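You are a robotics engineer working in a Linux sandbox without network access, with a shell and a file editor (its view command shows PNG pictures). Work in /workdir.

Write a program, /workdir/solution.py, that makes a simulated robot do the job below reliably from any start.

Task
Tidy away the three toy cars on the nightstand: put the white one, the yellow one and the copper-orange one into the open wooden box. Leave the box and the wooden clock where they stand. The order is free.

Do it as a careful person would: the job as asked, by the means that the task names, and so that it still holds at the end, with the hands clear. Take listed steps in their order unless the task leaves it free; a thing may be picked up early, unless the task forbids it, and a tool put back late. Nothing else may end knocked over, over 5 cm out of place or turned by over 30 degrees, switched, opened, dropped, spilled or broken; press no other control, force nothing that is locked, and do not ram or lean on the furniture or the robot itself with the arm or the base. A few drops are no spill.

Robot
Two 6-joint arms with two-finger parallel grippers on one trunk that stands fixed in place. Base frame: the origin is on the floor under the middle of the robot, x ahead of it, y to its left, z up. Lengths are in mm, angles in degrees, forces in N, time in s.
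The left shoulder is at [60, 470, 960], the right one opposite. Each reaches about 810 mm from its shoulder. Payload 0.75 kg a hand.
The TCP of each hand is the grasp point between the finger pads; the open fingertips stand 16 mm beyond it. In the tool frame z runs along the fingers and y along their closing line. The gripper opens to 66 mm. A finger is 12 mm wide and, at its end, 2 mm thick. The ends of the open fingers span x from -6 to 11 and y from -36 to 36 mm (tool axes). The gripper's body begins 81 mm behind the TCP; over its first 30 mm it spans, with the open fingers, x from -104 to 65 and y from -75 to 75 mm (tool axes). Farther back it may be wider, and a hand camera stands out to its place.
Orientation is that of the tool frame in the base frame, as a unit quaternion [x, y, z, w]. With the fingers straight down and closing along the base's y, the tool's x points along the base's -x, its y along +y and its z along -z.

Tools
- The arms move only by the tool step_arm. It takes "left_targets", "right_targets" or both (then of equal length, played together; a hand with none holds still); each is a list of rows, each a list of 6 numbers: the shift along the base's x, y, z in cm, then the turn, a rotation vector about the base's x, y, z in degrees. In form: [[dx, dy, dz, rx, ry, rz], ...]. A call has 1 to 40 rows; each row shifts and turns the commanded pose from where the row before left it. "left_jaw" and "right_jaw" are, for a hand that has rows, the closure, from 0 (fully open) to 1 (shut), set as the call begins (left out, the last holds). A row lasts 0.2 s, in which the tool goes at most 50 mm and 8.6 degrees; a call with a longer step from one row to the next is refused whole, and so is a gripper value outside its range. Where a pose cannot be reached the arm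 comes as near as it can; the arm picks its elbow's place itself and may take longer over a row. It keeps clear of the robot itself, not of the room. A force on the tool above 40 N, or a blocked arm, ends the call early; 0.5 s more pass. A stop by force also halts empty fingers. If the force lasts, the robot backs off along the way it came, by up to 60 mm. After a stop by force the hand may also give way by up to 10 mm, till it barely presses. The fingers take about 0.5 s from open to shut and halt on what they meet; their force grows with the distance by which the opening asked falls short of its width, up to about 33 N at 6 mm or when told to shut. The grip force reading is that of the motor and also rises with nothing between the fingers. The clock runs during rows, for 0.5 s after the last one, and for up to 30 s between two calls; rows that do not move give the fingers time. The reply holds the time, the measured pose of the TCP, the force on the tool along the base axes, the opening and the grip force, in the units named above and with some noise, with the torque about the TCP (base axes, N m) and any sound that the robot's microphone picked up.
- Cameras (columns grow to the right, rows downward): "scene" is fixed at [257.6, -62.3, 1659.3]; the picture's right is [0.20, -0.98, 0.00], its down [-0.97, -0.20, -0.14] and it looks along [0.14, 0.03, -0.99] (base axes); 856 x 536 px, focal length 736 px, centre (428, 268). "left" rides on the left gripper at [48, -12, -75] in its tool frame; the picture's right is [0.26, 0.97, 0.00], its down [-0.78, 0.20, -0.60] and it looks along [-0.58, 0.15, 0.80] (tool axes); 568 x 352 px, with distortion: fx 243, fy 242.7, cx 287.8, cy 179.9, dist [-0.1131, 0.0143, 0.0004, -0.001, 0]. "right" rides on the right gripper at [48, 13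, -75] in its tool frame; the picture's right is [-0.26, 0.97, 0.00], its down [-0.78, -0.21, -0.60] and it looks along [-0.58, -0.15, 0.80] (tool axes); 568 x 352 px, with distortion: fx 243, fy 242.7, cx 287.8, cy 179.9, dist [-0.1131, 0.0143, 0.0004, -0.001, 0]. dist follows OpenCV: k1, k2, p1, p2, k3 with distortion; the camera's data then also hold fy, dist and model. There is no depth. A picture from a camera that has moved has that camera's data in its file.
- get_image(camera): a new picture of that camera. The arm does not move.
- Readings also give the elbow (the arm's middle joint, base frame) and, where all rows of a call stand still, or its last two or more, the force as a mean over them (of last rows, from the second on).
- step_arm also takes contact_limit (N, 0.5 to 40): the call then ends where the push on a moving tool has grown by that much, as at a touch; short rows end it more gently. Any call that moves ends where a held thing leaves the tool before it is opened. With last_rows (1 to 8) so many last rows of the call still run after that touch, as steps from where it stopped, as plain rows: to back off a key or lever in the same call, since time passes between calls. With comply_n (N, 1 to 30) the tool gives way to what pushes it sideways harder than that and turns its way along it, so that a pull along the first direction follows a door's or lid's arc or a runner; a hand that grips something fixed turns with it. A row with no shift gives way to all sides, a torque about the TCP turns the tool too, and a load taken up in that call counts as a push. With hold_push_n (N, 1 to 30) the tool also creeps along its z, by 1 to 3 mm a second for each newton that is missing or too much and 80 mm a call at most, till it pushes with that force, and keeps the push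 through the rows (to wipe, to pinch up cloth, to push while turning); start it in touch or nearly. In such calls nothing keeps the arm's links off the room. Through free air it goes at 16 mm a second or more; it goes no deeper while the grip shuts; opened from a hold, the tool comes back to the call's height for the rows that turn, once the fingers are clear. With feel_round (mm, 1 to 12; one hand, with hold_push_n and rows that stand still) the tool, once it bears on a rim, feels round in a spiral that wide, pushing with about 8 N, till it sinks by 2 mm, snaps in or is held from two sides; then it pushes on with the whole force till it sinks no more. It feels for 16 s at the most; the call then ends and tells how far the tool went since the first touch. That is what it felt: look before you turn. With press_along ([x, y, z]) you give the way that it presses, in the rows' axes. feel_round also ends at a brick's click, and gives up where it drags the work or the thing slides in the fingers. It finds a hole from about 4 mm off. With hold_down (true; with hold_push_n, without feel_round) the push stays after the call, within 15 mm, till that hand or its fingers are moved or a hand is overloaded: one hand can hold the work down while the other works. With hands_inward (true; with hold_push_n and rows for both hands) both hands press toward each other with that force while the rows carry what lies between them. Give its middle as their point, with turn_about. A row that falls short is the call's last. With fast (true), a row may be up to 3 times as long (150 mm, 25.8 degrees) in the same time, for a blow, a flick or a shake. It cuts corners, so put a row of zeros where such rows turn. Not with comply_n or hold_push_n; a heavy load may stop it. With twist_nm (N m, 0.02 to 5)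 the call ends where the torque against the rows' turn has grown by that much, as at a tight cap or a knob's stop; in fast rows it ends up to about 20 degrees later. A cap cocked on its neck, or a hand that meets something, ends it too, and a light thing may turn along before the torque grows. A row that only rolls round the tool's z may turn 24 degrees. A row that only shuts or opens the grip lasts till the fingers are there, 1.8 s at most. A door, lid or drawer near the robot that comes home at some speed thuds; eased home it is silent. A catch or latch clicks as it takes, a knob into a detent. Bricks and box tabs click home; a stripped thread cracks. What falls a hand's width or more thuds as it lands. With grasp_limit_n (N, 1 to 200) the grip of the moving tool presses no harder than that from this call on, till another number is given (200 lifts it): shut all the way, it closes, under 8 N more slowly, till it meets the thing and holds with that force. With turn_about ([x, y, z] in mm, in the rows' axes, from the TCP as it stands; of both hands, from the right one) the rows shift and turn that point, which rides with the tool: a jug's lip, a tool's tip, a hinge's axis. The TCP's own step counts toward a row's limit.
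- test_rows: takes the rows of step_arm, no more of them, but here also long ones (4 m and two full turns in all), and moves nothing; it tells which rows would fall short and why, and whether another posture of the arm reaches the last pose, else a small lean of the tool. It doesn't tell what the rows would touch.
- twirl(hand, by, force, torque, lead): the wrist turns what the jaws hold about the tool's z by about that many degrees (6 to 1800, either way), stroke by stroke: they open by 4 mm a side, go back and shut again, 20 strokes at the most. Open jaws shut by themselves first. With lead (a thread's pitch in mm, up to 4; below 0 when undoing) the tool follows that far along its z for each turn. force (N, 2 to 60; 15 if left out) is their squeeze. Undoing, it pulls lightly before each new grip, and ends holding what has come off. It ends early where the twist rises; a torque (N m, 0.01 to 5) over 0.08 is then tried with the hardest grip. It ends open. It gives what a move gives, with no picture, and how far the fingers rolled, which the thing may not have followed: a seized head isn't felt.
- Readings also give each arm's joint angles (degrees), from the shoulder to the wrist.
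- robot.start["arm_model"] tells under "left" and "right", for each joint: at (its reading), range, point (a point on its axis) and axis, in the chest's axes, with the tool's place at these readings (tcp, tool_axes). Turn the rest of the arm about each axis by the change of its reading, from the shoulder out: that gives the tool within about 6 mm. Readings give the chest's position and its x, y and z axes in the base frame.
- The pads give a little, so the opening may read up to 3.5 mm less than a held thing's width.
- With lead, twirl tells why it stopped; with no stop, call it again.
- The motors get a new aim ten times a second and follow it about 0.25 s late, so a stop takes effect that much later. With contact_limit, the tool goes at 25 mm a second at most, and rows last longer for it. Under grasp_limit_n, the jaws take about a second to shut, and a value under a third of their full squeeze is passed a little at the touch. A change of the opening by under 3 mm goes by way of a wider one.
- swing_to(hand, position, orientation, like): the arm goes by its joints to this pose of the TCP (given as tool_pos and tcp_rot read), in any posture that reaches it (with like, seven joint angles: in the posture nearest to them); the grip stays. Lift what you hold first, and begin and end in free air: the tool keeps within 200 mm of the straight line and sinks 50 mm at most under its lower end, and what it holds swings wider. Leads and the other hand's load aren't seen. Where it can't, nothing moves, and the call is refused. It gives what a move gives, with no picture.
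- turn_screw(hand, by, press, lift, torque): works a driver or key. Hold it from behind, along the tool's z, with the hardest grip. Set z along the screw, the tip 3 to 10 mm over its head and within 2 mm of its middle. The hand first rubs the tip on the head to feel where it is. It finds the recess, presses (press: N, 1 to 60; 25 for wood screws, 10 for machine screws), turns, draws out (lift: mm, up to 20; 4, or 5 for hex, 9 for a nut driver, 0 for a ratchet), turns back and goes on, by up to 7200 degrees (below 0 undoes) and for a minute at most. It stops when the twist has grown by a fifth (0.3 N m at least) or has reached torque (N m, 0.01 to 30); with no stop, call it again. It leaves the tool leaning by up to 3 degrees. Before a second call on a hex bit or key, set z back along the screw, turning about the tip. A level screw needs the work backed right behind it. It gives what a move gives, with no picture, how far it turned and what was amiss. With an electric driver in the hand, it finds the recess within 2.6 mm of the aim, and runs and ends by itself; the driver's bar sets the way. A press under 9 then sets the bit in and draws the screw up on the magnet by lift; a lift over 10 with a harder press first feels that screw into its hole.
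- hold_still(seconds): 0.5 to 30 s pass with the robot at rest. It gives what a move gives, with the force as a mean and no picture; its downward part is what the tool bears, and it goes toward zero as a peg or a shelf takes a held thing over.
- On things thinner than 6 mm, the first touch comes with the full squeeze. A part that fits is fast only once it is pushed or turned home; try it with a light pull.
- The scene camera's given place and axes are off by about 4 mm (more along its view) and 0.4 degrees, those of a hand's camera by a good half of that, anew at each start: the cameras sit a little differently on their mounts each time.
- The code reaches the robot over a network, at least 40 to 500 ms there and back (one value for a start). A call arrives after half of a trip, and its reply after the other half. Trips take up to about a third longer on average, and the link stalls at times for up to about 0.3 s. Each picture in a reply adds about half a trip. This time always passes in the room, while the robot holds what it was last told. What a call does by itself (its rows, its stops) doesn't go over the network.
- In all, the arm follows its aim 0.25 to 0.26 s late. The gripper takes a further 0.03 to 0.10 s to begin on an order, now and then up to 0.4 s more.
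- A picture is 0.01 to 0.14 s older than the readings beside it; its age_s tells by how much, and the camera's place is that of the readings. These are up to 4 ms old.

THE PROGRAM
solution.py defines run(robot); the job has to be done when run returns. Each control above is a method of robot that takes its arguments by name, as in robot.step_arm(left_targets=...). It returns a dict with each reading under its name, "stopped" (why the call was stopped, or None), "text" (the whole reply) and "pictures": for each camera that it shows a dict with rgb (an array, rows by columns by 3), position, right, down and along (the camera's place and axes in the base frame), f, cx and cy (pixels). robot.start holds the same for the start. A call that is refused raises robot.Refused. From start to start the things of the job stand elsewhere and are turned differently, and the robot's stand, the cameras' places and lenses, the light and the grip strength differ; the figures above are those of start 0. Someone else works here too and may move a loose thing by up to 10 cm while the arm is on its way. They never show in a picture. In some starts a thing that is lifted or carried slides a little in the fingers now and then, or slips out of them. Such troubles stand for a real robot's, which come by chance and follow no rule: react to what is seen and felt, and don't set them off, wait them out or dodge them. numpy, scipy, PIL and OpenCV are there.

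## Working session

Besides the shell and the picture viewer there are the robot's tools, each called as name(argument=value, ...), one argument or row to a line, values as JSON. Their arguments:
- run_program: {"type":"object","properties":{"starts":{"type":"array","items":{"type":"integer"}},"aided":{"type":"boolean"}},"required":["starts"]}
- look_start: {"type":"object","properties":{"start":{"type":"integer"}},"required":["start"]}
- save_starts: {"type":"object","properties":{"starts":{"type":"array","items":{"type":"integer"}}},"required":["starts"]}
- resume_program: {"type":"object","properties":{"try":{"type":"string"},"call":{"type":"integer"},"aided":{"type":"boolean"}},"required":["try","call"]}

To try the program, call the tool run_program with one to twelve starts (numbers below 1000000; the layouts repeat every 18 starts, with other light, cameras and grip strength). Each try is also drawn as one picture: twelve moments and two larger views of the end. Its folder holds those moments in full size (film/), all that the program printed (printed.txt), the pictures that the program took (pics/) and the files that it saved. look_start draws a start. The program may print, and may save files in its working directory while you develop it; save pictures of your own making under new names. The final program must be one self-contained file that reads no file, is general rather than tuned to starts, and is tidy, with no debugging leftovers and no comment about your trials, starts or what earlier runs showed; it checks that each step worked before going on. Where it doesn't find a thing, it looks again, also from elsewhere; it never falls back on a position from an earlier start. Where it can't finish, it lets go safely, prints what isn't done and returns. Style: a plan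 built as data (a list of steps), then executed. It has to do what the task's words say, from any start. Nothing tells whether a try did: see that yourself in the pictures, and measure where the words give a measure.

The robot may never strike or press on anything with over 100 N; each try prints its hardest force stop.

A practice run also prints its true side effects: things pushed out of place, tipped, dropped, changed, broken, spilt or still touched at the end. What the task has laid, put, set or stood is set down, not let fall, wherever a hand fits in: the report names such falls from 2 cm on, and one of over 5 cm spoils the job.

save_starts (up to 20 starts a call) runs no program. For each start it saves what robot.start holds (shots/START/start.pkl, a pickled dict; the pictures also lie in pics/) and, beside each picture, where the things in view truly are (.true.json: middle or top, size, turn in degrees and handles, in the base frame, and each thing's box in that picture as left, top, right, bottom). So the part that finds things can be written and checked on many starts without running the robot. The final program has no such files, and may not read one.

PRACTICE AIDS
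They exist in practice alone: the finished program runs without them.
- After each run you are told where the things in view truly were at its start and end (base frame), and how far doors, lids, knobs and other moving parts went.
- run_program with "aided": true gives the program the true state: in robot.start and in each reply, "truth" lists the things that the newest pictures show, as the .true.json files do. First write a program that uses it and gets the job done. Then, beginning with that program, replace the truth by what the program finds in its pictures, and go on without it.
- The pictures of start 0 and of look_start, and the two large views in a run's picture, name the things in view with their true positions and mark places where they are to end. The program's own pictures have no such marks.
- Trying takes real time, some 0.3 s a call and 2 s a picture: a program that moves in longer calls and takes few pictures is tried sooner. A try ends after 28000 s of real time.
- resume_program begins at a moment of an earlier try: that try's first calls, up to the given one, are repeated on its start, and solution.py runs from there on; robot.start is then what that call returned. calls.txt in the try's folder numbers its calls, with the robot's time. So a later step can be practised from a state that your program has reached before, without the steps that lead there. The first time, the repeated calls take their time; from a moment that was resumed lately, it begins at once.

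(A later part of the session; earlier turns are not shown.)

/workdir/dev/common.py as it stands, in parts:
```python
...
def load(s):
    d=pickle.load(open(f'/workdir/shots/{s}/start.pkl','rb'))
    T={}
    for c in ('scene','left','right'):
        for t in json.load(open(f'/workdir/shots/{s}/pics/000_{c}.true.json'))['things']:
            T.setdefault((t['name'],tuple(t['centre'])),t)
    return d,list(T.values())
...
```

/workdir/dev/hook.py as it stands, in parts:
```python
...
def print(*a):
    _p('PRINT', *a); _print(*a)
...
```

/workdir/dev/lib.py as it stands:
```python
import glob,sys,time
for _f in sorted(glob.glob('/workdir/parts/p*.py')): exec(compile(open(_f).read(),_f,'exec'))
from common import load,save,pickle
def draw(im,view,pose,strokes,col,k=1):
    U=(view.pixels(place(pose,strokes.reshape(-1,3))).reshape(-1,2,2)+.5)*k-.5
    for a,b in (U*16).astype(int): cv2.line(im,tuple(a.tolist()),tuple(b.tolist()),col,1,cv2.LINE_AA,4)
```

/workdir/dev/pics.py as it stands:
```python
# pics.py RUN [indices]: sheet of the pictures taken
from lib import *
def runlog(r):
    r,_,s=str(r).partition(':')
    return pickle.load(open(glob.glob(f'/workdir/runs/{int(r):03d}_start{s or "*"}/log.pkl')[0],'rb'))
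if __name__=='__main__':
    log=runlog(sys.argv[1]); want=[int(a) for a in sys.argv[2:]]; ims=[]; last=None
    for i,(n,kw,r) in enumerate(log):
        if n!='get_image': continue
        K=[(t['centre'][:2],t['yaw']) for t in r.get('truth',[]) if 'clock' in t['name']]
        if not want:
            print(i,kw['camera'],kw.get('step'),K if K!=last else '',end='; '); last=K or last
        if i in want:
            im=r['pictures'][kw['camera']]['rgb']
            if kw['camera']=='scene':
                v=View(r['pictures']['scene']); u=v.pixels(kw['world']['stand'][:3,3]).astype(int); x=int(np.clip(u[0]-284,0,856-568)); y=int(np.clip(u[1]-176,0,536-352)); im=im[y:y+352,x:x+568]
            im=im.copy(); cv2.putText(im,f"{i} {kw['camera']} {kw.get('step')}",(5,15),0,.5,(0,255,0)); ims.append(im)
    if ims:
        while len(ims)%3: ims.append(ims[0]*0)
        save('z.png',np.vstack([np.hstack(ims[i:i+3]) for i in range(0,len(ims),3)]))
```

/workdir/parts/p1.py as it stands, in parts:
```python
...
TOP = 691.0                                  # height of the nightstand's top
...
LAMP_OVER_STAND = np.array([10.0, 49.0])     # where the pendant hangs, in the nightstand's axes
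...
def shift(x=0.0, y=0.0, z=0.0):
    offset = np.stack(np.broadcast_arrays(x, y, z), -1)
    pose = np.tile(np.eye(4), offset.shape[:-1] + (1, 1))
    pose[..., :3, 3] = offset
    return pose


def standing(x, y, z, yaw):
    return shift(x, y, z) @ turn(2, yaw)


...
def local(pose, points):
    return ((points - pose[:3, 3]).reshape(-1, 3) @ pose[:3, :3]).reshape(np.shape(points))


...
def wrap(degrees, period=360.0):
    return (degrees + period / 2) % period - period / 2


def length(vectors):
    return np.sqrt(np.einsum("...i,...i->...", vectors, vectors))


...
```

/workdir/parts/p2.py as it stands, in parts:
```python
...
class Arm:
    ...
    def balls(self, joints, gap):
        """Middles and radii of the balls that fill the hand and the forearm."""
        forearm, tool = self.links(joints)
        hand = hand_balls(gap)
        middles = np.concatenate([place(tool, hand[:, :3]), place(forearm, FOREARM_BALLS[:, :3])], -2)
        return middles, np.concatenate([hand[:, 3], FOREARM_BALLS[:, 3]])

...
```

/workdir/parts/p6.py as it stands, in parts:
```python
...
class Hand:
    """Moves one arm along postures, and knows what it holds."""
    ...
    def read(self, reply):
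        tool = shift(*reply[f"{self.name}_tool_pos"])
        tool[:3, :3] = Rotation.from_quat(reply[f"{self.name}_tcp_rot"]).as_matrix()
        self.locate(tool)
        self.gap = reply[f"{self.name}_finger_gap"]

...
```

View /workdir/runs/008_start9/film.png

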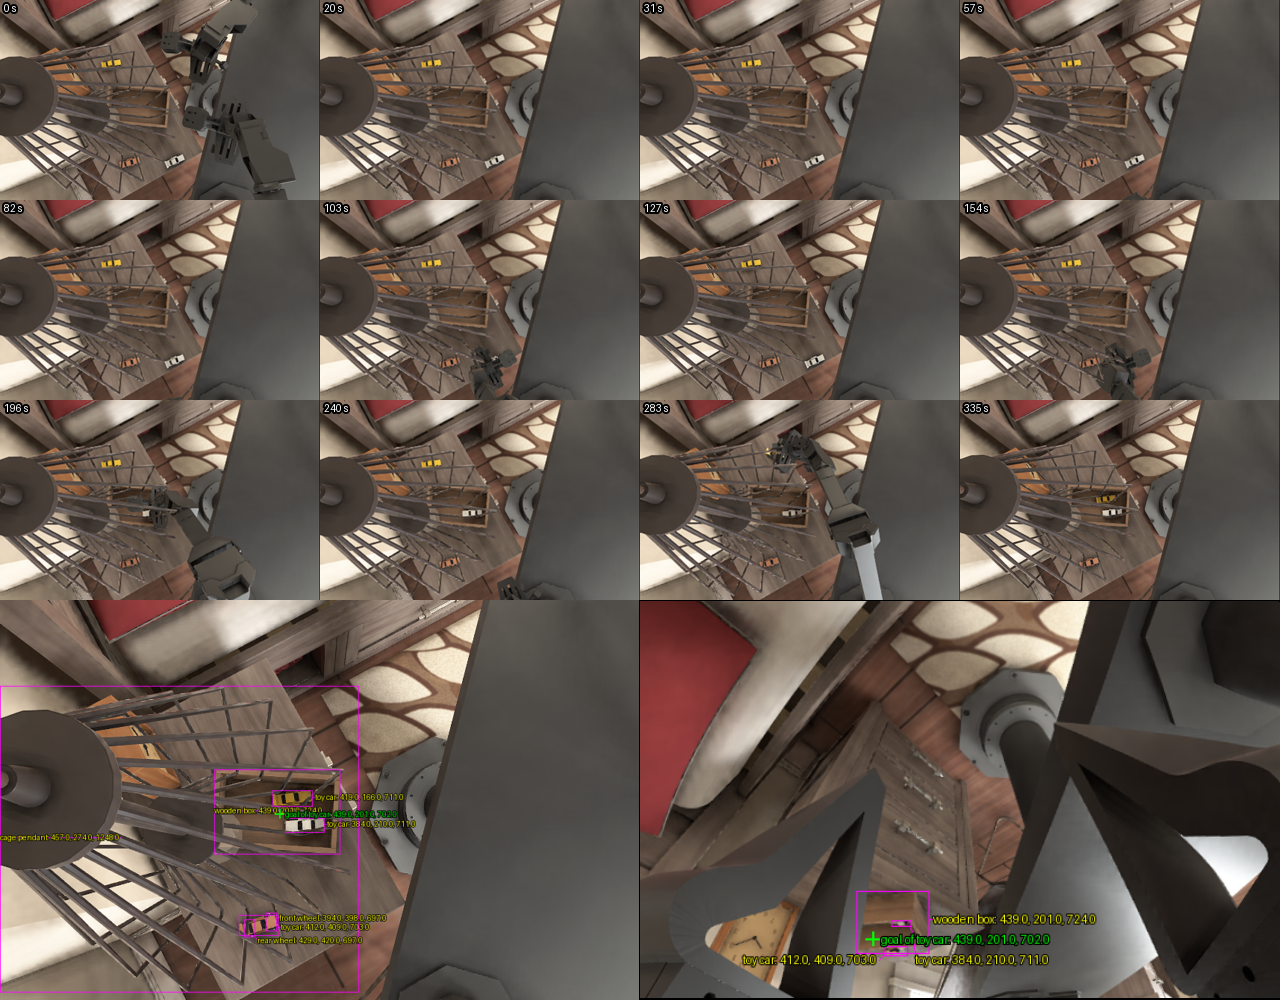

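```bash
cd /workdir/dev && export OMP_NUM_THREADS=1 OPENBLAS_NUM_THREADS=1; sed -n '/^\[ 16/,/^\[ 21/p' ../runs/008_start9/trace.txt | cut -c1-150; python - <<'E'
from pics import *
np.set_printoptions(suppress=True,linewidth=200,precision=1)
log=runlog('8:9')
for i in list(range(17,23))+list(range(32,41)):
    n,kw,r=log[i]
    if n=='step_arm': print(i,len(kw['left_targets']),np.sum(kw['left_targets'],0)*[10,10,10,1,1,1],kw.get('left_jaw'),r['left_tool_pos'],r['left_force'],r['left_joint angles'],r['left_finger_gap'],r['stopped'])
print(log[20][2]['text'][:600])
seen={}
for i,(n,kw,r) in enumerate(log):
    for t in r.get('truth') or []:
        if 'clock' in t['name']: print(i,t)
E
python pics.py 8:9 8 13 29 71 101 145
```

```text
[ 16   50s   69r]    off [ 2.4 -2.4  1. ] [-0.8 -0.1 -0.1  0.1 -0.2 -0.6] gap 65.8
[ 16   50s   69r] peek
[ 17   52s   71r]    gap 66.0 -> 65.9
[ 17   52s   72r]  route l ok L54 B91 K90 C163 o54 J5 peak 0.01 to [306. 241. 868.]
[ 20   60s   80r] PRINT Trouble: the left arm does not follow its path
[ 20   60s   80r] draw_back
[ 20   60s   80r] draw_back
[ 20   60s   80r] park
[ 20   60s   81r]  route l ok L85 B283 K93 C233 o75 J5 peak 0.00 to [ 291.  511. 1027.]
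[ 22   66s   86r]    off [ 0.5  0.6 -0.4] [-0.2  0.1  0.   0.4 -0.2 -0.5] gap 65.9
[ 22   66s   86r] park
[ 22   66s   86r] look
[ 23   66s   89r]  box (443,199,691|100) err(4,-3|-1) 0.28
[ 23   66s   90r]  clock (645,186,791|70)  0.14
[ 23   66s   92r]  cars r0 w (259,357,701|-141) err(5,0|0) 0.81; y (595,66,701|-156) err(7,-4|-4) 0.58; c (418,408,701|-148) err(6,-1|0) 0.68;
[ 23   66s   97r] MOVE white left cost 0.87 tilt 20->14 grip (261,359,708|47) rest (391,213,709|29) BOX
[ 23   66s   97r] reach
[ 24   77s  105r]    gap 50.0 -> 49.9
[ 24   77s  107r]  route l ok L60 B85 K16 C38 o41 J6 peak 0.25 to [275. 374. 764.]
[ 28   92s  121r]    off [-0.3 -0.5  0.5] [-0.  -0.2  0.2 -0.3 -0.1  0.1] gap 49.9
[ 28   92s  121r] choose_grip
[ 29   92s  123r]  cars r0 w (257,356,701|-140) err(3,-1|1) 0.81;
[ 29   92s  124r]   cal drift [2. 1.] [ 0.  -0.  -0.   0.2 -0.1  0.2] [0. 0. 0. 0. 0. 0.] rms [0.1]
[ 29   92s  124r]  sighted (259,357,701|-141) err(5,0|0) in tool [-3.2 -1.1 69.2]
[ 29   92s  124r] close_in
[ 29   92s  125r]  route l ok L63 B66 K14 C10 o20 J10 peak 0.29 to [266. 365. 730.]
[ 30   97s  129r]    off [-0.6 -0.6  0.2] [ 0.1  0.   0.1 -0.6  0.2  0.5] gap 49.9
[ 31   97s  132r]  cars r0 w (259,358,701|-141) err(5,1|0) 0.76;
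[ 31   97s  132r]   cal drift [2. 0.] [ 0.  -0.  -0.   0.3 -0.1  0.2] [0. 0. 0. 0. 0. 0.] rms [0.1 0.1]
[ 31   97s  132r]  sighted (259,358,701|-141) err(5,1|0) in tool [-0.4 -0.7 31.3]
[ 31   97s  132r] grip gripz 708.5 restz 717.3 tilt 20->14 cost 0.57
[ 32  100s  134r]    off [-2.4  1.8  1.1] [ 0.1 -0.3  0.4  0.8  0.2 -0.5] gap 49.9
[ 33  101s  135r]    off [ 1.2 -0.6 -0.6] [-0.3  0.1 -0.1 -0.1 -0.4  0. ] gap 49.9
[ 38  105s  141r] STOPPED stopped in row 1 (left hand): the force on the tool passed its limit at 40 N (the readings are from after the stop); the com
[ 39  107s  142r] PRINT Trouble: the left arm was stopped: stopped in row 1 (left hand): the force on the tool passed its limit at 40 N (the readings 
[ 39  107s  142r] draw_back
[ 40  108s  144r]    gap 52.6 -> 52.5
[ 40  108s  145r]  route l ok L56 B53 K16 C6 o13 J8 peak 0.28 to [275. 374. 765.]
[ 41  112s  149r]    off [-3.3  1.  -0.6] [ 0.   0.1  0.2  0.4  0.3 -0.1] gap 52.1
[ 41  112s  149r] draw_back
[ 41  112s  149r] park
[ 41  112s  151r]  route l ok L58 B85 K17 C37 o41 J6 peak 0.20 to [ 293.  511. 1027.]
[ 45  127s  165r]    off [-1.5  0.5  1.1] [-0.2 -0.4  0.1  0.4  0.2 -0.5] gap 52.1
[ 45  127s  165r] park
[ 45  127s  165r] look
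[ 46  127s  168r]  box (443,199,691|100) err(4,-3|-1) 0.28
[ 46  127s  169r]  clock (646,185,791|70)  0.13
[ 46  127s  171r]  cars r0 w (259,357,701|-141) err(5,0|0) 0.81; y (595,66,701|-156) err(7,-4|-4) 0.58; c (418,408,701|-148) err(6,-1|0) 0.68;
[ 46  127s  177r] MOVE white left cost 0.92 tilt 20->21 grip (262,358,711|41) rest (397,212,709|19) BOX
[ 46  127s  177r] reach
[ 47  138s  183r]    gap 50.0 -> 50.1
[ 47  138s  185r]  route l ok L48 B83 K16 C41 o38 J6 peak 0.21 to [281. 367. 767.]
[ 52  154s  198r]    off [-1.1 -0.4  2.3] [-0.  -0.4  0.  -0.1  0.7 -0. ] gap 50.1
[ 52  154s  198r] choose_grip
[ 53  154s  201r]  cars r0 w (260,357,701|-140) err(6,-0|1) 0.74;
[ 53  154s  201r]   cal drift [3. 0.] [-0.   0.  -0.   0.3  0.1  0.4] [0. 0. 0. 0. 0. 0.] rms [0.1 0.2 0.4]
[ 53  154s  201r]  sighted (259,357,701|-140) err(5,0|1) in tool [ 1.5  1.3 72. ]
[ 53  154s  202r] close_in
[ 53  154s  203r]  route l ok L47 B68 K17 C13 o28 J15 peak 0.20 to [270. 362. 733.]
[ 54  159s  206r]    off [-1.3  0.7 -0.7] [ 0.  -0.1  0.6 -0.3 -0.7  0.6] gap 50.1
[ 55  159s  208r]  cars r0 w (259,357,701|-139) err(5,-0|2) 0.71;
[ 55  159s  209r]   cal drift [3. 1.] [-0.   0.  -0.   0.4  0.1  0.6] [0. 0. 0. 0. 0. 0.] rms [0.2 0.3 0.3 0.5]
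[ 55  159s  209r]  sighted (259,357,701|-140) err(5,-0|1) in tool [-1.2  1.1 34.3]
[ 55  159s  209r] grip gripz 710.1 restz 718.0 tilt 20->21 cost 0.54
[ 56  162s  211r]    off [ 0.1 -0.1  0.3] [-0.  -0.1  0.   0.   0.  -0.3] gap 50.1
[ 65  169s  218r]    touch True z 715.4356785675486 steps [ 2.1  1.5  0.2 -0.2 -0.1 -0.   0.2 -0.6] Fz [  7.   6.  16.  25.   6.  -4.  -6. -10. -13.]
[ 66  171s  220r]    gap 0.0 -> 26.5
[ 66  171s  220r] lift
[ 67  172s  221r]    off [ 1.  -0.6 -0.1] [-0.   0.2 -0.4  0.1  0.4  0.1] gap 26.5
[ 67  172s  221r] carry
[ 67  172s  223r]  route l ok L22 B28 K34 C81 o22 J11 peak 0.15 to [395. 210. 803.]
[ 70  183s  233r]    off [ 1.3  0.5 -0. ] [ 0.3  0.1 -0.3 -0.5  0.2  0.3] gap 26.5
[ 70  183s  233r] choose_place
[ 71  183s  236r]   load 0.78 moved [-3.8  1.9 -2.8] pitch 4 err(-0,3|-1)
[ 71  183s  236r]  sighted box {'loose': True} (440,204,693|99) err(1,2|-2) rim 0.26 n 77 moved [-4.  4.  2.] tilt [-0.7  2.4]
[ 71  183s  237r]   cal drift [ 3. -3.] [-0.4  0.2 -0.   1.5 -0.2 -1.1] [0. 0. 0. 0. 0. 0.] rms [0.5 0.7 0.8 1.  1.2]
[ 71  183s  237r]  sighted box {'loose': False} (441,200,691|100) err(2,-2|-1) rim 0.25 n 78 moved [-2.  1.  0.] tilt [0. 0.]
[ 71  183s  243r]  route l ok L14 B22 K83 C161 o98 J30 peak 0.31 to [386. 211. 803.]
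[ 72  193s  251r]    off [-0.2  2.7  1.3] [ 0.2 -0.5  0.6  0.1 -0.2  0.2] gap 26.5
[ 72  193s  251r] set_down gripz 710.1 restz 718.3 tilt 20->18 cost 0.51
[ 72  193s  252r]  route l ok L13 B13 K79 C143 o104 J27 peak 0.35 to [386. 211. 738.]
[ 73  196s  256r]    off [-1.  -2.2  0. ] [-0.3  0.1 -0.3 -0.3  0.3 -0.2] gap 26.5
[ 85  206s  271r]    touch True z 722.5405631174351 steps [ 4.8  2.7  2.2  2.4  0.7  1.1  0.1 -0.1  0.   0.  -0.1] Fz [ 5.  6.  8.  6.  6.  9. 12.  3.
[ 85  206s  271r] let_go
[ 86  208s  272r]    gap 39.0 -> 39.5
[ 87  209s  274r]    off [ 3.3 -1.7  1.1] [ 0.1  0.1 -0.4  0.4 -0.1 -0.4] gap 39.5
[ 87  209s  274r]  route l ok L13 B16 K78 C146 o92 J28 peak 0.35 to [386. 214. 805.]
[ 88  212s  277r]    off [-3.1  1.2 -2.3] [-0.2  0.1  0.4 -0.1 -0.   0.1] gap 39.5
[ 88  212s  277r] confirm
[ 89  212s  279r]  cars r0 w (387,211,709|18) err(3,-1|-1) 0.82;
[ 89  212s  279r]  sighted (387,211,710|18) err(3,-1|-1) in tool [ 23.5 -20.2  87.2]
[ 89  212s  279r]   PLACED wanted [22. 54.] error [-1.3 -1.9] yaw 1
[ 89  212s  279r] park
[ 89  212s  281r]  route l ok L15 B21 K56 C60 o41 J4 peak 0.29 to [ 295.  508. 1027.]
[ 92  225s  291r]    off [ 0.2  2.1 -0.4] [ 0.5  0.2 -0.  -0.  -0.1  0.6] gap 39.5
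[ 92  225s  291r] look
[ 93  225s  294r]  box (443,199,691|100) err(4,-3|-1) 0.27
[ 93  225s  295r]  clock (646,185,791|70)  0.13
[ 93  225s  297r]  cars r0 w (387,211,709|15) err(3,-1|-4) 0.67; y (595,66,701|-156) err(7,-4|-4) 0.58; c (418,408,701|-148) err(6,-1|0) 0.68;
[ 93  225s  301r] MOVE yellow left cost 2.70 tilt -30->-33 grip (591,67,713|9) rest (422,167,709|180) BOX
[ 93  225s  301r] reach
[ 94  236s  310r]    gap 50.0 -> 50.8
[ 94  236s  311r]  route l ok L1 B26 K73 C42 o65 J6 peak 1.58 to [560.  77. 764.]
[100  255s  328r]    off [0.3 0.4 1.2] [ 0.  -0.3  0.4  0.6 -0.4 -0.6] gap 50.8
[100  255s  328r] choose_grip
[101  255s  331r]  cars r0 y (594,66,701|-152) err(6,-4|-0) 0.83;
[101  255s  332r]   cal drift [ 3. -3.] [-0.3  0.2  0.1  1.5 -0.3 -0.9] [0. 0. 0. 0. 0. 0.] rms [0.5 0.7 0.9 1.  1.3 1.4]
[101  255s  332r]  sighted (594,67,702|-153) err(6,-3|-1) in tool [-6.3 -1.3 71.8]
[101  255s  332r] close_in
[101  255s  333r]  route l ok L-0 B18 K68 C8 o145 J6 peak 1.68 to [578.  71. 734.]
[103  263s  342r]    off [-1.   1.3 -2.5] [-0.   0.   0.5  0.4 -0.3  0. ] gap 50.8
[104  264s  343r]    off [-0.   0.4 -0.5] [ 0.1 -0.   0.1 -0.4 -0.2  0.2] gap 50.8
[105  264s  345r]  cars r0 y (595,66,701|-153) err(7,-4|-1) 0.87;
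[105  264s  346r]   cal drift [ 4. -4.] [-0.4  0.2  0.2  1.6 -0.3 -0.8] [0. 0. 0. 0. 0. 0.] rms [0.6 0.7 0.9 0.9 1.3 1.4 1.4]
[105  264s  346r]  sighted (594,67,703|-153) err(6,-3|-1) in tool [-3.  -0.4 34.1]
[105  264s  346r] grip gripz 714.5 restz 717.8 tilt -30->-33 cost 0.66
[106  267s  348r]    off [ 0.9 -0.7  2.2] [-0.  -0.1 -0.3 -0.1  0.3 -0.5] gap 50.8
[116  275s  359r]    touch True z 710.5291881457829 steps [ 3.   2.5  2.2  1.   4.4  3.5  0.8  1.5 -0.8] Fz [ 7.  8.  8.  9. 12.  9.  8. 11. 11. -1.]
[117  277s  361r]    gap 0.0 -> 26.7
[117  277s  361r] lift
[118  278s  363r]    off [-0.8  0.2 -2.2] [-0.   0.1  0.1  0.  -0.1 -0.2] gap 26.4
[118  278s  363r] carry
[118  278s  366r]  route l ok L9 B18 K57 C67 o69 J1 peak 0.71 to [417. 168. 803.]
[121  289s  381r]    off [1.9 1.2 0.4] [ 0.3  0.  -0.1  0.1 -0.  -0. ] gap 26.3
[121  289s  381r] choose_place
[122  289s  383r]   load 0.68 moved [12.5  5.5  0.6] pitch 3 err(4,-3|-3)
[122  289s  384r]  sighted box {'loose': True} (441,199,692|101) err(3,-5|-0) rim 0.24 n 66 moved [-2.  0.  2.] tilt [0.5 0.5]
[122  289s  384r]   cal drift [ 5. -4.] [-0.5  0.3  0.1  2.  -0.1 -1.1] [0. 0. 0. 0. 0. 0.] rms [0.7 1.  1.  1.  1.3 1.3 1.3 0.6]
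[122  289s  385r]  sighted box {'loose': False} (442,199,691|100) err(4,-5|-1) rim 0.24 n 63 moved [-1.  0.  0.] tilt [0. 0.]
[122  289s  390r]  route l ok L22 B27 K96 C56 o56 J3 peak 0.17 to [426. 174. 804.]
[123  298s  401r]    off [-3.6 -1.4  0.6] [-0.5 -0.3  0.4 -0.   0.  -0.2] gap 26.3
[123  298s  401r] set_down gripz 714.5 restz 719.2 tilt -30->-21 cost 0.67
[123  298s  402r]  route l ok L25 B13 K95 C12 o60 J3 peak 0.20 to [426. 174. 733.]
[124  302s  407r]    off [ 1.9 -0.6  0.9] [ 0.1  0.  -0.3  0.2  0.1  0.3] gap 26.3
[136  312s  424r]    touch True z 718.6663747465252 steps [ 3.7  2.1  2.7  3.1  0.5  0.4 -0.1 -0.1 -0.1  0.1 -0.3] Fz [ 8.  7.  8.  8.  8. 11. 16.  4.
[136  312s  424r] let_go
[137  314s  426r]    gap 39.0 -> 38.6
[138  315s  428r]    off [ 2.5 -2.1  2.1] [ 0.1 -0.  -0.5 -0.7  0.1  0.3] gap 38.6
[138  315s  429r]  route l ok L19 B7 K91 C9 o46 J3 peak 0.42 to [423. 173. 805.]
[139  319s  433r]    off [-3.1  3.2 -3.9] [-0.1  0.2  0.7  1.1  0.2 -1.4] gap 38.6
[139  319s  433r] confirm
[140  319s  436r]  cars r0 y (424,162,709|-155) err(5,-4|-0) 0.77;
[140  319s  436r]  sighted (423,162,709|-156) err(4,-4|-1) in tool [-43.  -19.   81.5]
[140  319s  436r]   PLACED wanted [-25.  29.] error [-5.2 -2.4] yaw 4
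[140  319s  436r] park
[140  319s  438r]  route l ok L27 B27 K59 C60 o46 J3 peak 0.11 to [ 297.  507. 1027.]
[144  335s  452r]    off [2.7 0.8 0. ] [-0.2  0.6 -0.4  0.3 -0.1 -0.3] gap 38.6
[144  335s  452r] look
[145  335s  455r]  box (443,198,691|102) err(4,-3|-0) 0.22
[145  335s  456r]  clock (620,226,791|82)  0.14
[145  335s  459r]  cars r0 w (387,210,709|11) err(3,0|-8) 0.60; y (425,164,709|-160) err(6,-2|-5) 0.53; c (419,409,701|-150) err(7,-0|-2) 0.62;
[145  335s  462r] MOVE None
[145  335s  462r] PRINT Not done: not seen in the box: the copper car.
[145  335s  462r] end
17 4 [0. 0. 0. 0. 0. 0.] 0.0 [292.9, 511.8, 1028.6] [-1.3, -0.3, -0.6] [-10.2, -30.0, 0.0, 124.7, 0.0, 74.9, 90.1] 65.9 None
18 12 [-103.5  -31.2  -77.5    4.6   33.3  -55.9] None [194.1, 481.4, 953.5] [1.4, 1.2, 4.6] [7.7, -27.6, 0.0, 139.5, -8.4, 86.0, 52.5] 65.9 None
19 12 [-46.6 -11.  -15.1  -4.7  31.1 -56.2] None [153.3, 474.4, 940.5] [0.6, 0.6, 4.7] [21.9, -24.6, 0.0, 144.8, -11.2, 91.8, 28.5] 65.9 None
20 15 [ 24.6 -62.3 -10.6  -8.   43.7 -75.8] None [152.8, 474.7, 940.2] [0.6, 0.5, 4.3] [22.1, -24.6, 0.0, 144.9, -11.3, 91.8, 28.3] 65.9 None
21 10 [ 49.   11.2  23.2   2.7 -25.3  47.9] None [198.1, 486.7, 958.2] [2.8, -1.1, -5.9] [3.9, -28.6, 0.0, 138.7, -7.5, 85.7, 60.0] 65.9 None
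22 10 [ 92.1  25.4  72.1  -4.6 -29.2  44. ] None [291.9, 511.6, 1026.4] [4.2, 0.2, -3.5] [-9.8, -29.9, 0.0, 125.0, -0.3, 74.9, 90.4] 65.9 None
32 5 [ -3.   -3.4 -11.6   0.2  -0.2  -0.2] None [258.9, 363.3, 720.0] [1.0, 1.7, 7.4] [13.2, 26.9, 0.0, 140.6, 37.8, 28.6, -155.9] 49.9 None
33 2 [ 7.4 -2.9 -0.7 -0.4 -0.9  0.2] None [262.5, 360.9, 718.3] [-5.9, 2.7, 9.0] [13.4, 27.4, 0.0, 140.2, 38.8, 28.0, -156.6] 49.9 None
34 1 [-0.7 -0.7 -2.8  0.   0.   0. ] None [262.6, 360.8, 716.2] [-3.2, 2.9, 8.4] [13.5, 27.8, 0.0, 140.1, 39.6, 27.6, -157.4] 49.9 None
35 1 [-0.7 -0.7 -2.8  0.   0.   0. ] None [261.5, 359.4, 713.1] [-4.6, 2.9, 9.2] [13.9, 28.5, 0.0, 140.1, 40.5, 27.1, -158.1] 49.9 None
36 1 [-0.7 -0.7 -2.8  0.   0.   0. ] None [260.9, 358.2, 710.4] [-4.6, 3.1, 11.2] [14.1, 29.1, 0.0, 140.0, 41.5, 26.6, -158.8] 50.2 None
37 1 [-0.7 -0.7 -2.8  0.   0.   0. ] None [261.4, 358.0, 710.3] [-4.7, 5.9, 25.5] [14.1, 29.2, 0.0, 140.0, 41.8, 26.6, -159.2] 51.2 None
38 1 [-0.7 -0.7 -2.8  0.   0.   0. ] None [262.7, 357.1, 710.5] [-0.1, -3.2, 0.4] [14.0, 29.2, 0.0, 140.0, 42.5, 26.6, -159.7] 54.3 stopped in row 1 (left hand): the force on the tool passed its limit at 40 N (the readings are from after the stop); the commanded pose is now the measured one
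40 4 [0. 0. 0. 0. 0. 0.] 0.203030303030303 [262.3, 357.5, 710.5] [3.3, -1.9, 3.2] [14.0, 29.2, 0.0, 140.0, 42.3, 26.6, -159.6] 52.5 None
t: 59.9
left_tool_pos: [152.8, 474.7, 940.2]
left_tcp_rot: [-0.028, 0.956, 0.203, -0.208]
left_force: [0.6, 0.5, 4.3]
left_wrist_torque: [-0.23, -0.19, 0.08]
left_finger_gap: 65.9
left_grip_force: 0.0
left_joint angles: [22.1, -24.6, 0.0, 144.9, -11.3, 91.8, 28.3]
left_elbow: [-7.4, 497.1, 1257.9]
left hand out of reach, approached as far as the arm can: row 1 (row 1: the arm would meet the robot's body; short by 3.0 mm and 7.0 degrees)
right_tool_pos: [290.2, -389.3, 964.2]
right_tcp_rot: [0.817, -0.575, -0.025, 0.034]
right_force: [7.2, 3.7, -1.5]
right_wrist_torque: [0.0, -0.25, -0.02]
righ
11 {'name': 'wooden clock', 'centre': [699.0, 173.0, 791.0], 'size': [130.0, 60.0, 200.0], 'yaw': -45.0, 'tilt': 0, 'foot_top_z': [691.0, 891.0]}
12 {'name': 'wooden clock', 'centre': [699.0, 173.0, 791.0], 'size': [130.0, 60.0, 200.0], 'yaw': -45.0, 'tilt': 0, 'foot_top_z': [691.0, 891.0]}
13 {'name': 'wooden clock', 'centre': [699.0, 173.0, 791.0], 'size': [130.0, 60.0, 200.0], 'yaw': -45.0, 'tilt': 0, 'foot_top_z': [691.0, 891.0]}
14 {'name': 'wooden clock', 'centre': [699.0, 173.0, 791.0], 'size': [130.0, 60.0, 200.0], 'yaw': -45.0, 'tilt': 0, 'foot_top_z': [691.0, 891.0]}
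68 {'name': 'wooden clock', 'centre': [699.0, 173.0, 791.0], 'size': [130.0, 60.0, 200.0], 'yaw': -45.0, 'tilt': 0, 'foot_top_z': [691.0, 891.0]}
69 {'name': 'wooden clock', 'centre': [699.0, 173.0, 791.0], 'size': [130.0, 60.0, 200.0], 'yaw': -45.0, 'tilt': 0, 'foot_top_z': [691.0, 891.0]}
70 {'name': 'wooden clock', 'centre': [699.0, 173.0, 791.0], 'size': [130.0, 60.0, 200.0], 'yaw': -45.0, 'tilt': 0, 'foot_top_z': [691.0, 891.0]}
71 {'name': 'wooden clock', 'centre': [699.0, 173.0, 791.0], 'size': [130.0, 60.0, 200.0], 'yaw': -45.0, 'tilt': 0, 'foot_top_z': [691.0, 891.0]}
72 {'name': 'wooden clock', 'centre': [699.0, 173.0, 791.0], 'size': [130.0, 60.0, 200.0], 'yaw': -45.0, 'tilt': 0, 'foot_top_z': [691.0, 891.0]}
73 {'name': 'wooden clock', 'centre': [699.0, 173.0, 791.0], 'size': [130.0, 60.0, 200.0], 'yaw': -45.0, 'tilt': 0, 'foot_top_z': [691.0, 891.0]}
74 {'name': 'wooden clock', 'centre': [699.0, 173.0, 791.0], 'size': [130.0, 60.0, 200.0], 'yaw': -45.0, 'tilt': 0, 'foot_top_z': [691.0, 891.0]}
75 {'name': 'wooden clock', 'centre': [699.0, 173.0, 791.0], 'size': [130.0, 60.0, 200.0], 'yaw': -45.0, 'tilt': 0, 'foot_top_z': [691.0, 891.0]}
76 {'name': 'wooden clock', 'centre': [699.0, 173.0, 791.0], 'size': [130.0, 60.0, 200.0], 'yaw': -45.0, 'tilt': 0, 'foot_top_z': [691.0, 891.0]}
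77 {'name': 'wooden clock', 'centre': [699.0, 173.0, 791.0], 'size': [130.0, 60.0, 200.0], 'yaw': -45.0, 'tilt': 0, 'foot_top_z': [691.0, 891.0]}
78 {'name': 'wooden clock', 'centre': [699.0, 173.0, 791.0], 'size': [130.0, 60.0, 200.0], 'yaw': -45.0, 'tilt': 0, 'foot_top_z': [691.0, 891.0]}
79 {'name': 'wooden clock', 'centre': [699.0, 173.0, 791.0], 'size': [130.0, 60.0, 200.0], 'yaw': -45.0, 'tilt': 0, 'foot_top_z': [691.0, 891.0]}
80 {'name': 'wooden clock', 'centre': [699.0, 173.0, 791.0], 'size': [130.0, 60.0, 200.0], 'yaw': -45.0, 'tilt': 0, 'foot_top_z': [691.0, 891.0]}
81 {'name': 'wooden clock', 'centre': [699.0, 173.0, 791.0], 'size': [130.0, 60.0, 200.0], 'yaw': -45.0, 'tilt': 0, 'foot_top_z': [691.0, 891.0]}
82 {'name': 'wooden clock', 'centre': [699.0, 173.0, 791.0], 'size': [130.0, 60.0, 200.0], 'yaw': -45.0, 'tilt': 0, 'foot_top_z': [691.0, 891.0]}
83 {'name': 'wooden clock', 'centre': [699.0, 173.0, 791.0], 'size': [130.0, 60.0, 200.0], 'yaw': -45.0, 'tilt': 0, 'foot_top_z': [691.0, 891.0]}
84 {'name': 'wooden clock', 'centre': [699.0, 173.0, 791.0], 'size': [130.0, 60.0, 200.0], 'yaw': -45.0, 'tilt': 0, 'foot_top_z': [691.0, 891.0]}
85 {'name': 'wooden clock', 'centre': [699.0, 173.0, 791.0], 'size': [130.0, 60.0, 200.0], 'yaw': -45.0, 'tilt': 0, 'foot_top_z': [691.0, 891.0]}
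86 {'name': 'wooden clock', 'centre': [699.0, 173.0, 791.0], 'size': [130.0, 60.0, 200.0], 'yaw': -45.0, 'tilt': 0, 'foot_top_z': [691.0, 891.0]}
87 {'name': 'wooden clock', 'centre': [699.0, 173.0, 791.0], 'size': [130.0, 60.0, 200.0], 'yaw': -45.0, 'tilt': 0, 'foot_top_z': [691.0, 891.0]}
88 {'name': 'wooden clock', 'centre': [699.0, 173.0, 791.0], 'size': [130.0, 60.0, 200.0], 'yaw': -45.0, 'tilt': 0, 'foot_top_z': [691.0, 891.0]}
89 {'name': 'wooden clock', 'centre': [699.0, 173.0, 791.0], 'size': [130.0, 60.0, 200.0], 'yaw': -45.0, 'tilt': 0, 'foot_top_z': [691.0, 891.0]}
99 {'name': 'wooden clock', 'centre': [699.0, 173.0, 791.0], 'size': [130.0, 60.0, 200.0], 'yaw': -45.0, 'tilt': 0, 'foot_top_z': [691.0, 891.0]}
100 {'name': 'wooden clock', 'centre': [699.0, 173.0, 791.0], 'size': [130.0, 60.0, 200.0], 'yaw': -45.0, 'tilt': 0, 'foot_top_z': [691.0, 891.0]}
101 {'name': 'wooden clock', 'centre': [699.0, 173.0, 791.0], 'size': [130.0, 60.0, 200.0], 'yaw': -45.0, 'tilt': 0, 'foot_top_z': [691.0, 891.0]}
102 {'name': 'wooden clock', 'centre': [699.0, 173.0, 791.0], 'size': [130.0, 60.0, 200.0], 'yaw': -45.0, 'tilt': 0, 'foot_top_z': [691.0, 891.0]}
103 {'name': 'wooden clock', 'centre': [699.0, 173.0, 791.0], 'size': [130.0, 60.0, 200.0], 'yaw': -45.0, 'tilt': 0, 'foot_top_z': [691.0, 891.0]}
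104 {'name': 'wooden clock', 'centre': [699.0, 173.0, 791.0], 'size': [130.0, 60.0, 200.0], 'yaw': -45.0, 'tilt': 0, 'foot_top_z': [691.0, 891.0]}
105 {'name': 'wooden clock', 'centre': [699.0, 173.0, 791.0], 'size': [130.0, 60.0, 200.0], 'yaw': -45.0, 'tilt': 0, 'foot_top_z': [691.0, 891.0]}
106 {'name': 'wooden clock', 'centre': [699.0, 173.0, 791.0], 'size': [130.0, 60.0, 200.0], 'yaw': -45.0, 'tilt': 0, 'foot_top_z': [691.0, 891.0]}
107 {'name': 'wooden clock', 'centre': [699.0, 173.0, 791.0], 'size': [130.0, 60.0, 200.0], 'yaw': -45.0, 'tilt': 0, 'foot_top_z': [691.0, 891.0]}
108 {'name': 'wooden clock', 'centre': [699.0, 173.0, 791.0], 'size': [130.0, 60.0, 200.0], 'yaw': -45.0, 'tilt': 0, 'foot_top_z': [691.0, 891.0]}
109 {'name': 'wooden clock', 'centre': [699.0, 173.0, 791.0], 'size': [130.0, 60.0, 200.0], 'yaw': -45.0, 'tilt': 0, 'foot_top_z': [691.0, 891.0]}
110 {'name': 'wooden clock', 'centre': [699.0, 173.0, 791.0], 'size': [130.0, 60.0, 200.0], 'yaw': -45.0, 'tilt': 0, 'foot_top_z': [691.0, 891.0]}
111 {'name': 'wooden clock', 'centre': [699.0, 173.0, 791.0], 'size': [130.0, 60.0, 200.0], 'yaw': -45.0, 'tilt': 0, 'foot_top_z': [691.0, 891.0]}
112 {'name': 'wooden clock', 'centre': [699.0, 173.0, 791.0], 'size': [130.0, 60.0, 200.0], 'yaw': -45.0, 'tilt': 0, 'foot_top_z': [691.0, 891.0]}
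113 {'name': 'wooden clock', 'centre': [699.0, 173.0, 791.0], 'size': [130.0, 60.0, 200.0], 'yaw': -45.0, 'tilt': 0, 'foot_top_z': [691.0, 891.0]}
114 {'name': 'wooden clock', 'centre': [699.0, 173.0, 791.0], 'size': [130.0, 60.0, 200.0], 'yaw': -45.0, 'tilt': 0, 'foot_top_z': [691.0, 891.0]}
115 {'name': 'wooden clock', 'centre': [699.0, 173.0, 791.0], 'size': [130.0, 60.0, 200.0], 'yaw': -45.0, 'tilt': 0, 'foot_top_z': [691.0, 891.0]}
116 {'name': 'wooden clock', 'centre': [699.0, 173.0, 791.0], 'size': [130.0, 60.0, 200.0], 'yaw': -45.0, 'tilt': 0, 'foot_top_z': [691.0, 891.0]}
117 {'name': 'wooden clock', 'centre': [699.0, 173.0, 791.0], 'size': [130.0, 60.0, 200.0], 'yaw': -45.0, 'tilt': 0, 'foot_top_z': [691.0, 891.0]}
118 {'name': 'wooden clock', 'centre': [699.0, 173.0, 791.0], 'size': [130.0, 60.0, 200.0], 'yaw': -45.0, 'tilt': 0, 'foot_top_z': [691.0, 891.0]}
119 {'name': 'wooden clock', 'centre': [699.0, 173.0, 791.0], 'size': [130.0, 60.0, 200.0], 'yaw': -45.0, 'tilt': 0, 'foot_top_z': [691.0, 891.0]}
120 {'name': 'wooden clock', 'centre': [699.0, 173.0, 791.0], 'size': [130.0, 60.0, 200.0], 'yaw': -45.0, 'tilt': 0, 'foot_top_z': [691.0, 891.0]}
121 {'name': 'wooden clock', 'centre': [699.0, 173.0, 791.0], 'size': [130.0, 60.0, 200.0], 'yaw': -45.0, 'tilt': 0, 'foot_top_z': [691.0, 891.0]}
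122 {'name': 'wooden clock', 'centre': [699.0, 173.0, 791.0], 'size': [130.0, 60.0, 200.0], 'yaw': -45.0, 'tilt': 0, 'foot_top_z': [691.0, 891.0]}
123 {'name': 'wooden clock', 'centre': [699.0, 173.0, 791.0], 'size': [130.0, 60.0, 200.0], 'yaw': -45.0, 'tilt': 0, 'foot_top_z': [691.0, 891.0]}
124 {'name': 'wooden clock', 'centre': [699.0, 173.0, 791.0], 'size': [130.0, 60.0, 200.0], 'yaw': -45.0, 'tilt': 0, 'foot_top_z': [691.0, 891.0]}
125 {'name': 'wooden clock', 'centre': [699.0, 173.0, 791.0], 'size': [130.0, 60.0, 200.0], 'yaw': -45.0, 'tilt': 0, 'foot_top_z': [691.0, 891.0]}
126 {'name': 'wooden clock', 'centre': [699.0, 173.0, 791.0], 'size': [130.0, 60.0, 200.0], 'yaw': -45.0, 'tilt': 0, 'foot_top_z': [691.0, 891.0]}
127 {'name': 'wooden clock', 'centre': [699.0, 173.0, 791.0], 'size': [130.0, 60.0, 200.0], 'yaw': -45.0, 'tilt': 0, 'foot_top_z': [691.0, 891.0]}
128 {'name': 'wooden clock', 'centre': [699.0, 173.0, 791.0], 'size': [130.0, 60.0, 200.0], 'yaw': -45.0, 'tilt': 0, 'foot_top_z': [691.0, 891.0]}
129 {'name': 'wooden clock', 'centre': [699.0, 173.0, 791.0], 'size': [130.0, 60.0, 200.0], 'yaw': -45.0, 'tilt': 0, 'foot_top_z': [691.0, 891.0]}
130 {'name': 'wooden clock', 'centre': [699.0, 173.0, 791.0], 'size': [130.0, 60.0, 200.0], 'yaw': -45.0, 'tilt': 0, 'foot_top_z': [691.0, 891.0]}
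131 {'name': 'wooden clock', 'centre': [699.0, 173.0, 791.0], 'size': [130.0, 60.0, 200.0], 'yaw': -45.0, 'tilt': 0, 'foot_top_z': [691.0, 891.0]}
132 {'name': 'wooden clock', 'centre': [699.0, 173.0, 791.0], 'size': [130.0, 60.0, 200.0], 'yaw': -45.0, 'tilt': 0, 'foot_top_z': [691.0, 891.0]}
133 {'name': 'wooden clock', 'centre': [699.0, 173.0, 791.0], 'size': [130.0, 60.0, 200.0], 'yaw': -45.0, 'tilt': 0, 'foot_top_z': [691.0, 891.0]}
134 {'name': 'wooden clock', 'centre': [699.0, 173.0, 791.0], 'size': [130.0, 60.0, 200.0], 'yaw': -45.0, 'tilt': 0, 'foot_top_z': [691.0, 891.0]}
135 {'name': 'wooden clock', 'centre': [699.0, 173.0, 791.0], 'size': [130.0, 60.0, 200.0], 'yaw': -45.0, 'tilt': 0, 'foot_top_z': [691.0, 891.0]}
136 {'name': 'wooden clock', 'centre': [699.0, 173.0, 791.0], 'size': [130.0, 60.0, 200.0], 'yaw': -45.0, 'tilt': 0, 'foot_top_z': [691.0, 891.0]}
137 {'name': 'wooden clock', 'centre': [699.0, 173.0, 791.0], 'size': [130.0, 60.0, 200.0], 'yaw': -45.0, 'tilt': 0, 'foot_top_z': [691.0, 891.0]}
138 {'name': 'wooden clock', 'centre': [699.0, 173.0, 791.0], 'size': [130.0, 60.0, 200.0], 'yaw': -45.0, 'tilt': 0, 'foot_top_z': [691.0, 891.0]}
139 {'name': 'wooden clock', 'centre': [699.0, 173.0, 791.0], 'size': [130.0, 60.0, 200.0], 'yaw': -45.0, 'tilt': 0, 'foot_top_z': [691.0, 891.0]}
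140 {'name': 'wooden clock', 'centre': [699.0, 173.0, 791.0], 'size': [130.0, 60.0, 200.0], 'yaw': -45.0, 'tilt': 0, 'foot_top_z': [691.0, 891.0]}
```

View /workdir/dev/z.png

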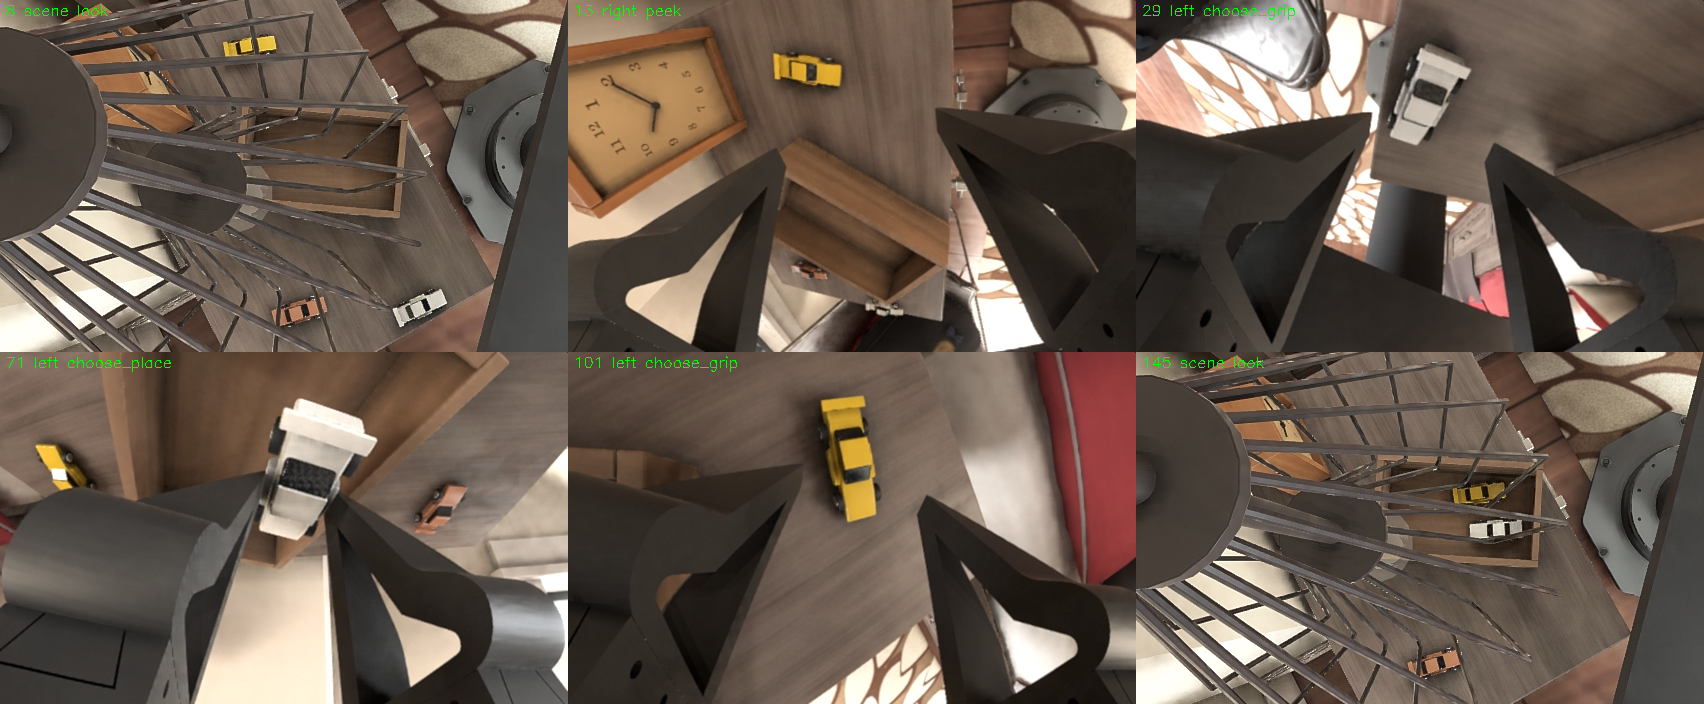

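```bash
cd /workdir/dev && export OMP_NUM_THREADS=1 OPENBLAS_NUM_THREADS=1; python pics.py 8:7 121 163 182 187 191 98; python - <<'E'
from pics import *
np.set_printoptions(suppress=True,linewidth=200,precision=1)
log=runlog('8:9'); h=Hand(type('R',(),{'start':log[0][2]}),'left'); h.read(log[20][2])
m,r=h.arm.balls(h.joints,66); d=length((m-h.arm.shoulder)[:,:2])-r
for k in np.argsort(d)[:8]: print(k,m[k],r[k],d[k].round())
for s in range(18):
    d,T=load(s); K=[t for t in T if 'clock' in t['name']]; L=[t for t in T if 'pend' in t['name']]
    if K and L:
        S=standing(*L[0]['centre'][:2],TOP,L[0]['yaw']+90)@shift(*-LAMP_OVER_STAND); print(s,local(S,np.array(K[0]['centre']))[:2],wrap(K[0]['yaw']-L[0]['yaw']))
    else: print(s,len(K),len(L))
E
```

```text
46 [  62.6  469.1 1214.7] 28.0 -25.0
47 [  26.6  483.7 1237.4] 36.0 -0.0
45 [  98.6  454.5 1192. ] 27.0 15.0
48 [  -5.4  496.7 1257.6] 48.0 23.0
44 [ 134.6  440.  1169.3] 29.0 52.0
32 [ 138.   448.8 1033.2] 12.0 69.0
33 [ 137.2  425.  1022.8] 12.0 78.0
1 [142.4 447.3 917.3] 2.5 83.0
0 0 1
1 0 1
2 [  94. -193.] 0.0
3 [ 110. -193.] 0.0
4 [ 156. -222.] 0.0
5 [ 156. -148.] 0.0
6 0 1
7 [ 156. -161.] 0.0
8 [ 156. -144.] 0.0
9 0 1
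10 [ 110. -193.] 0.0
11 [ 100.8 -192.6] -1.0
12 [ 156. -145.] 0.0
13 [ 156. -156.] 0.0
14 [ 156. -226.] 0.0
15 [ 156. -133.] 0.0
16 [ 115. -193.] 0.0
17 [ 101. -193.] 0.0
```

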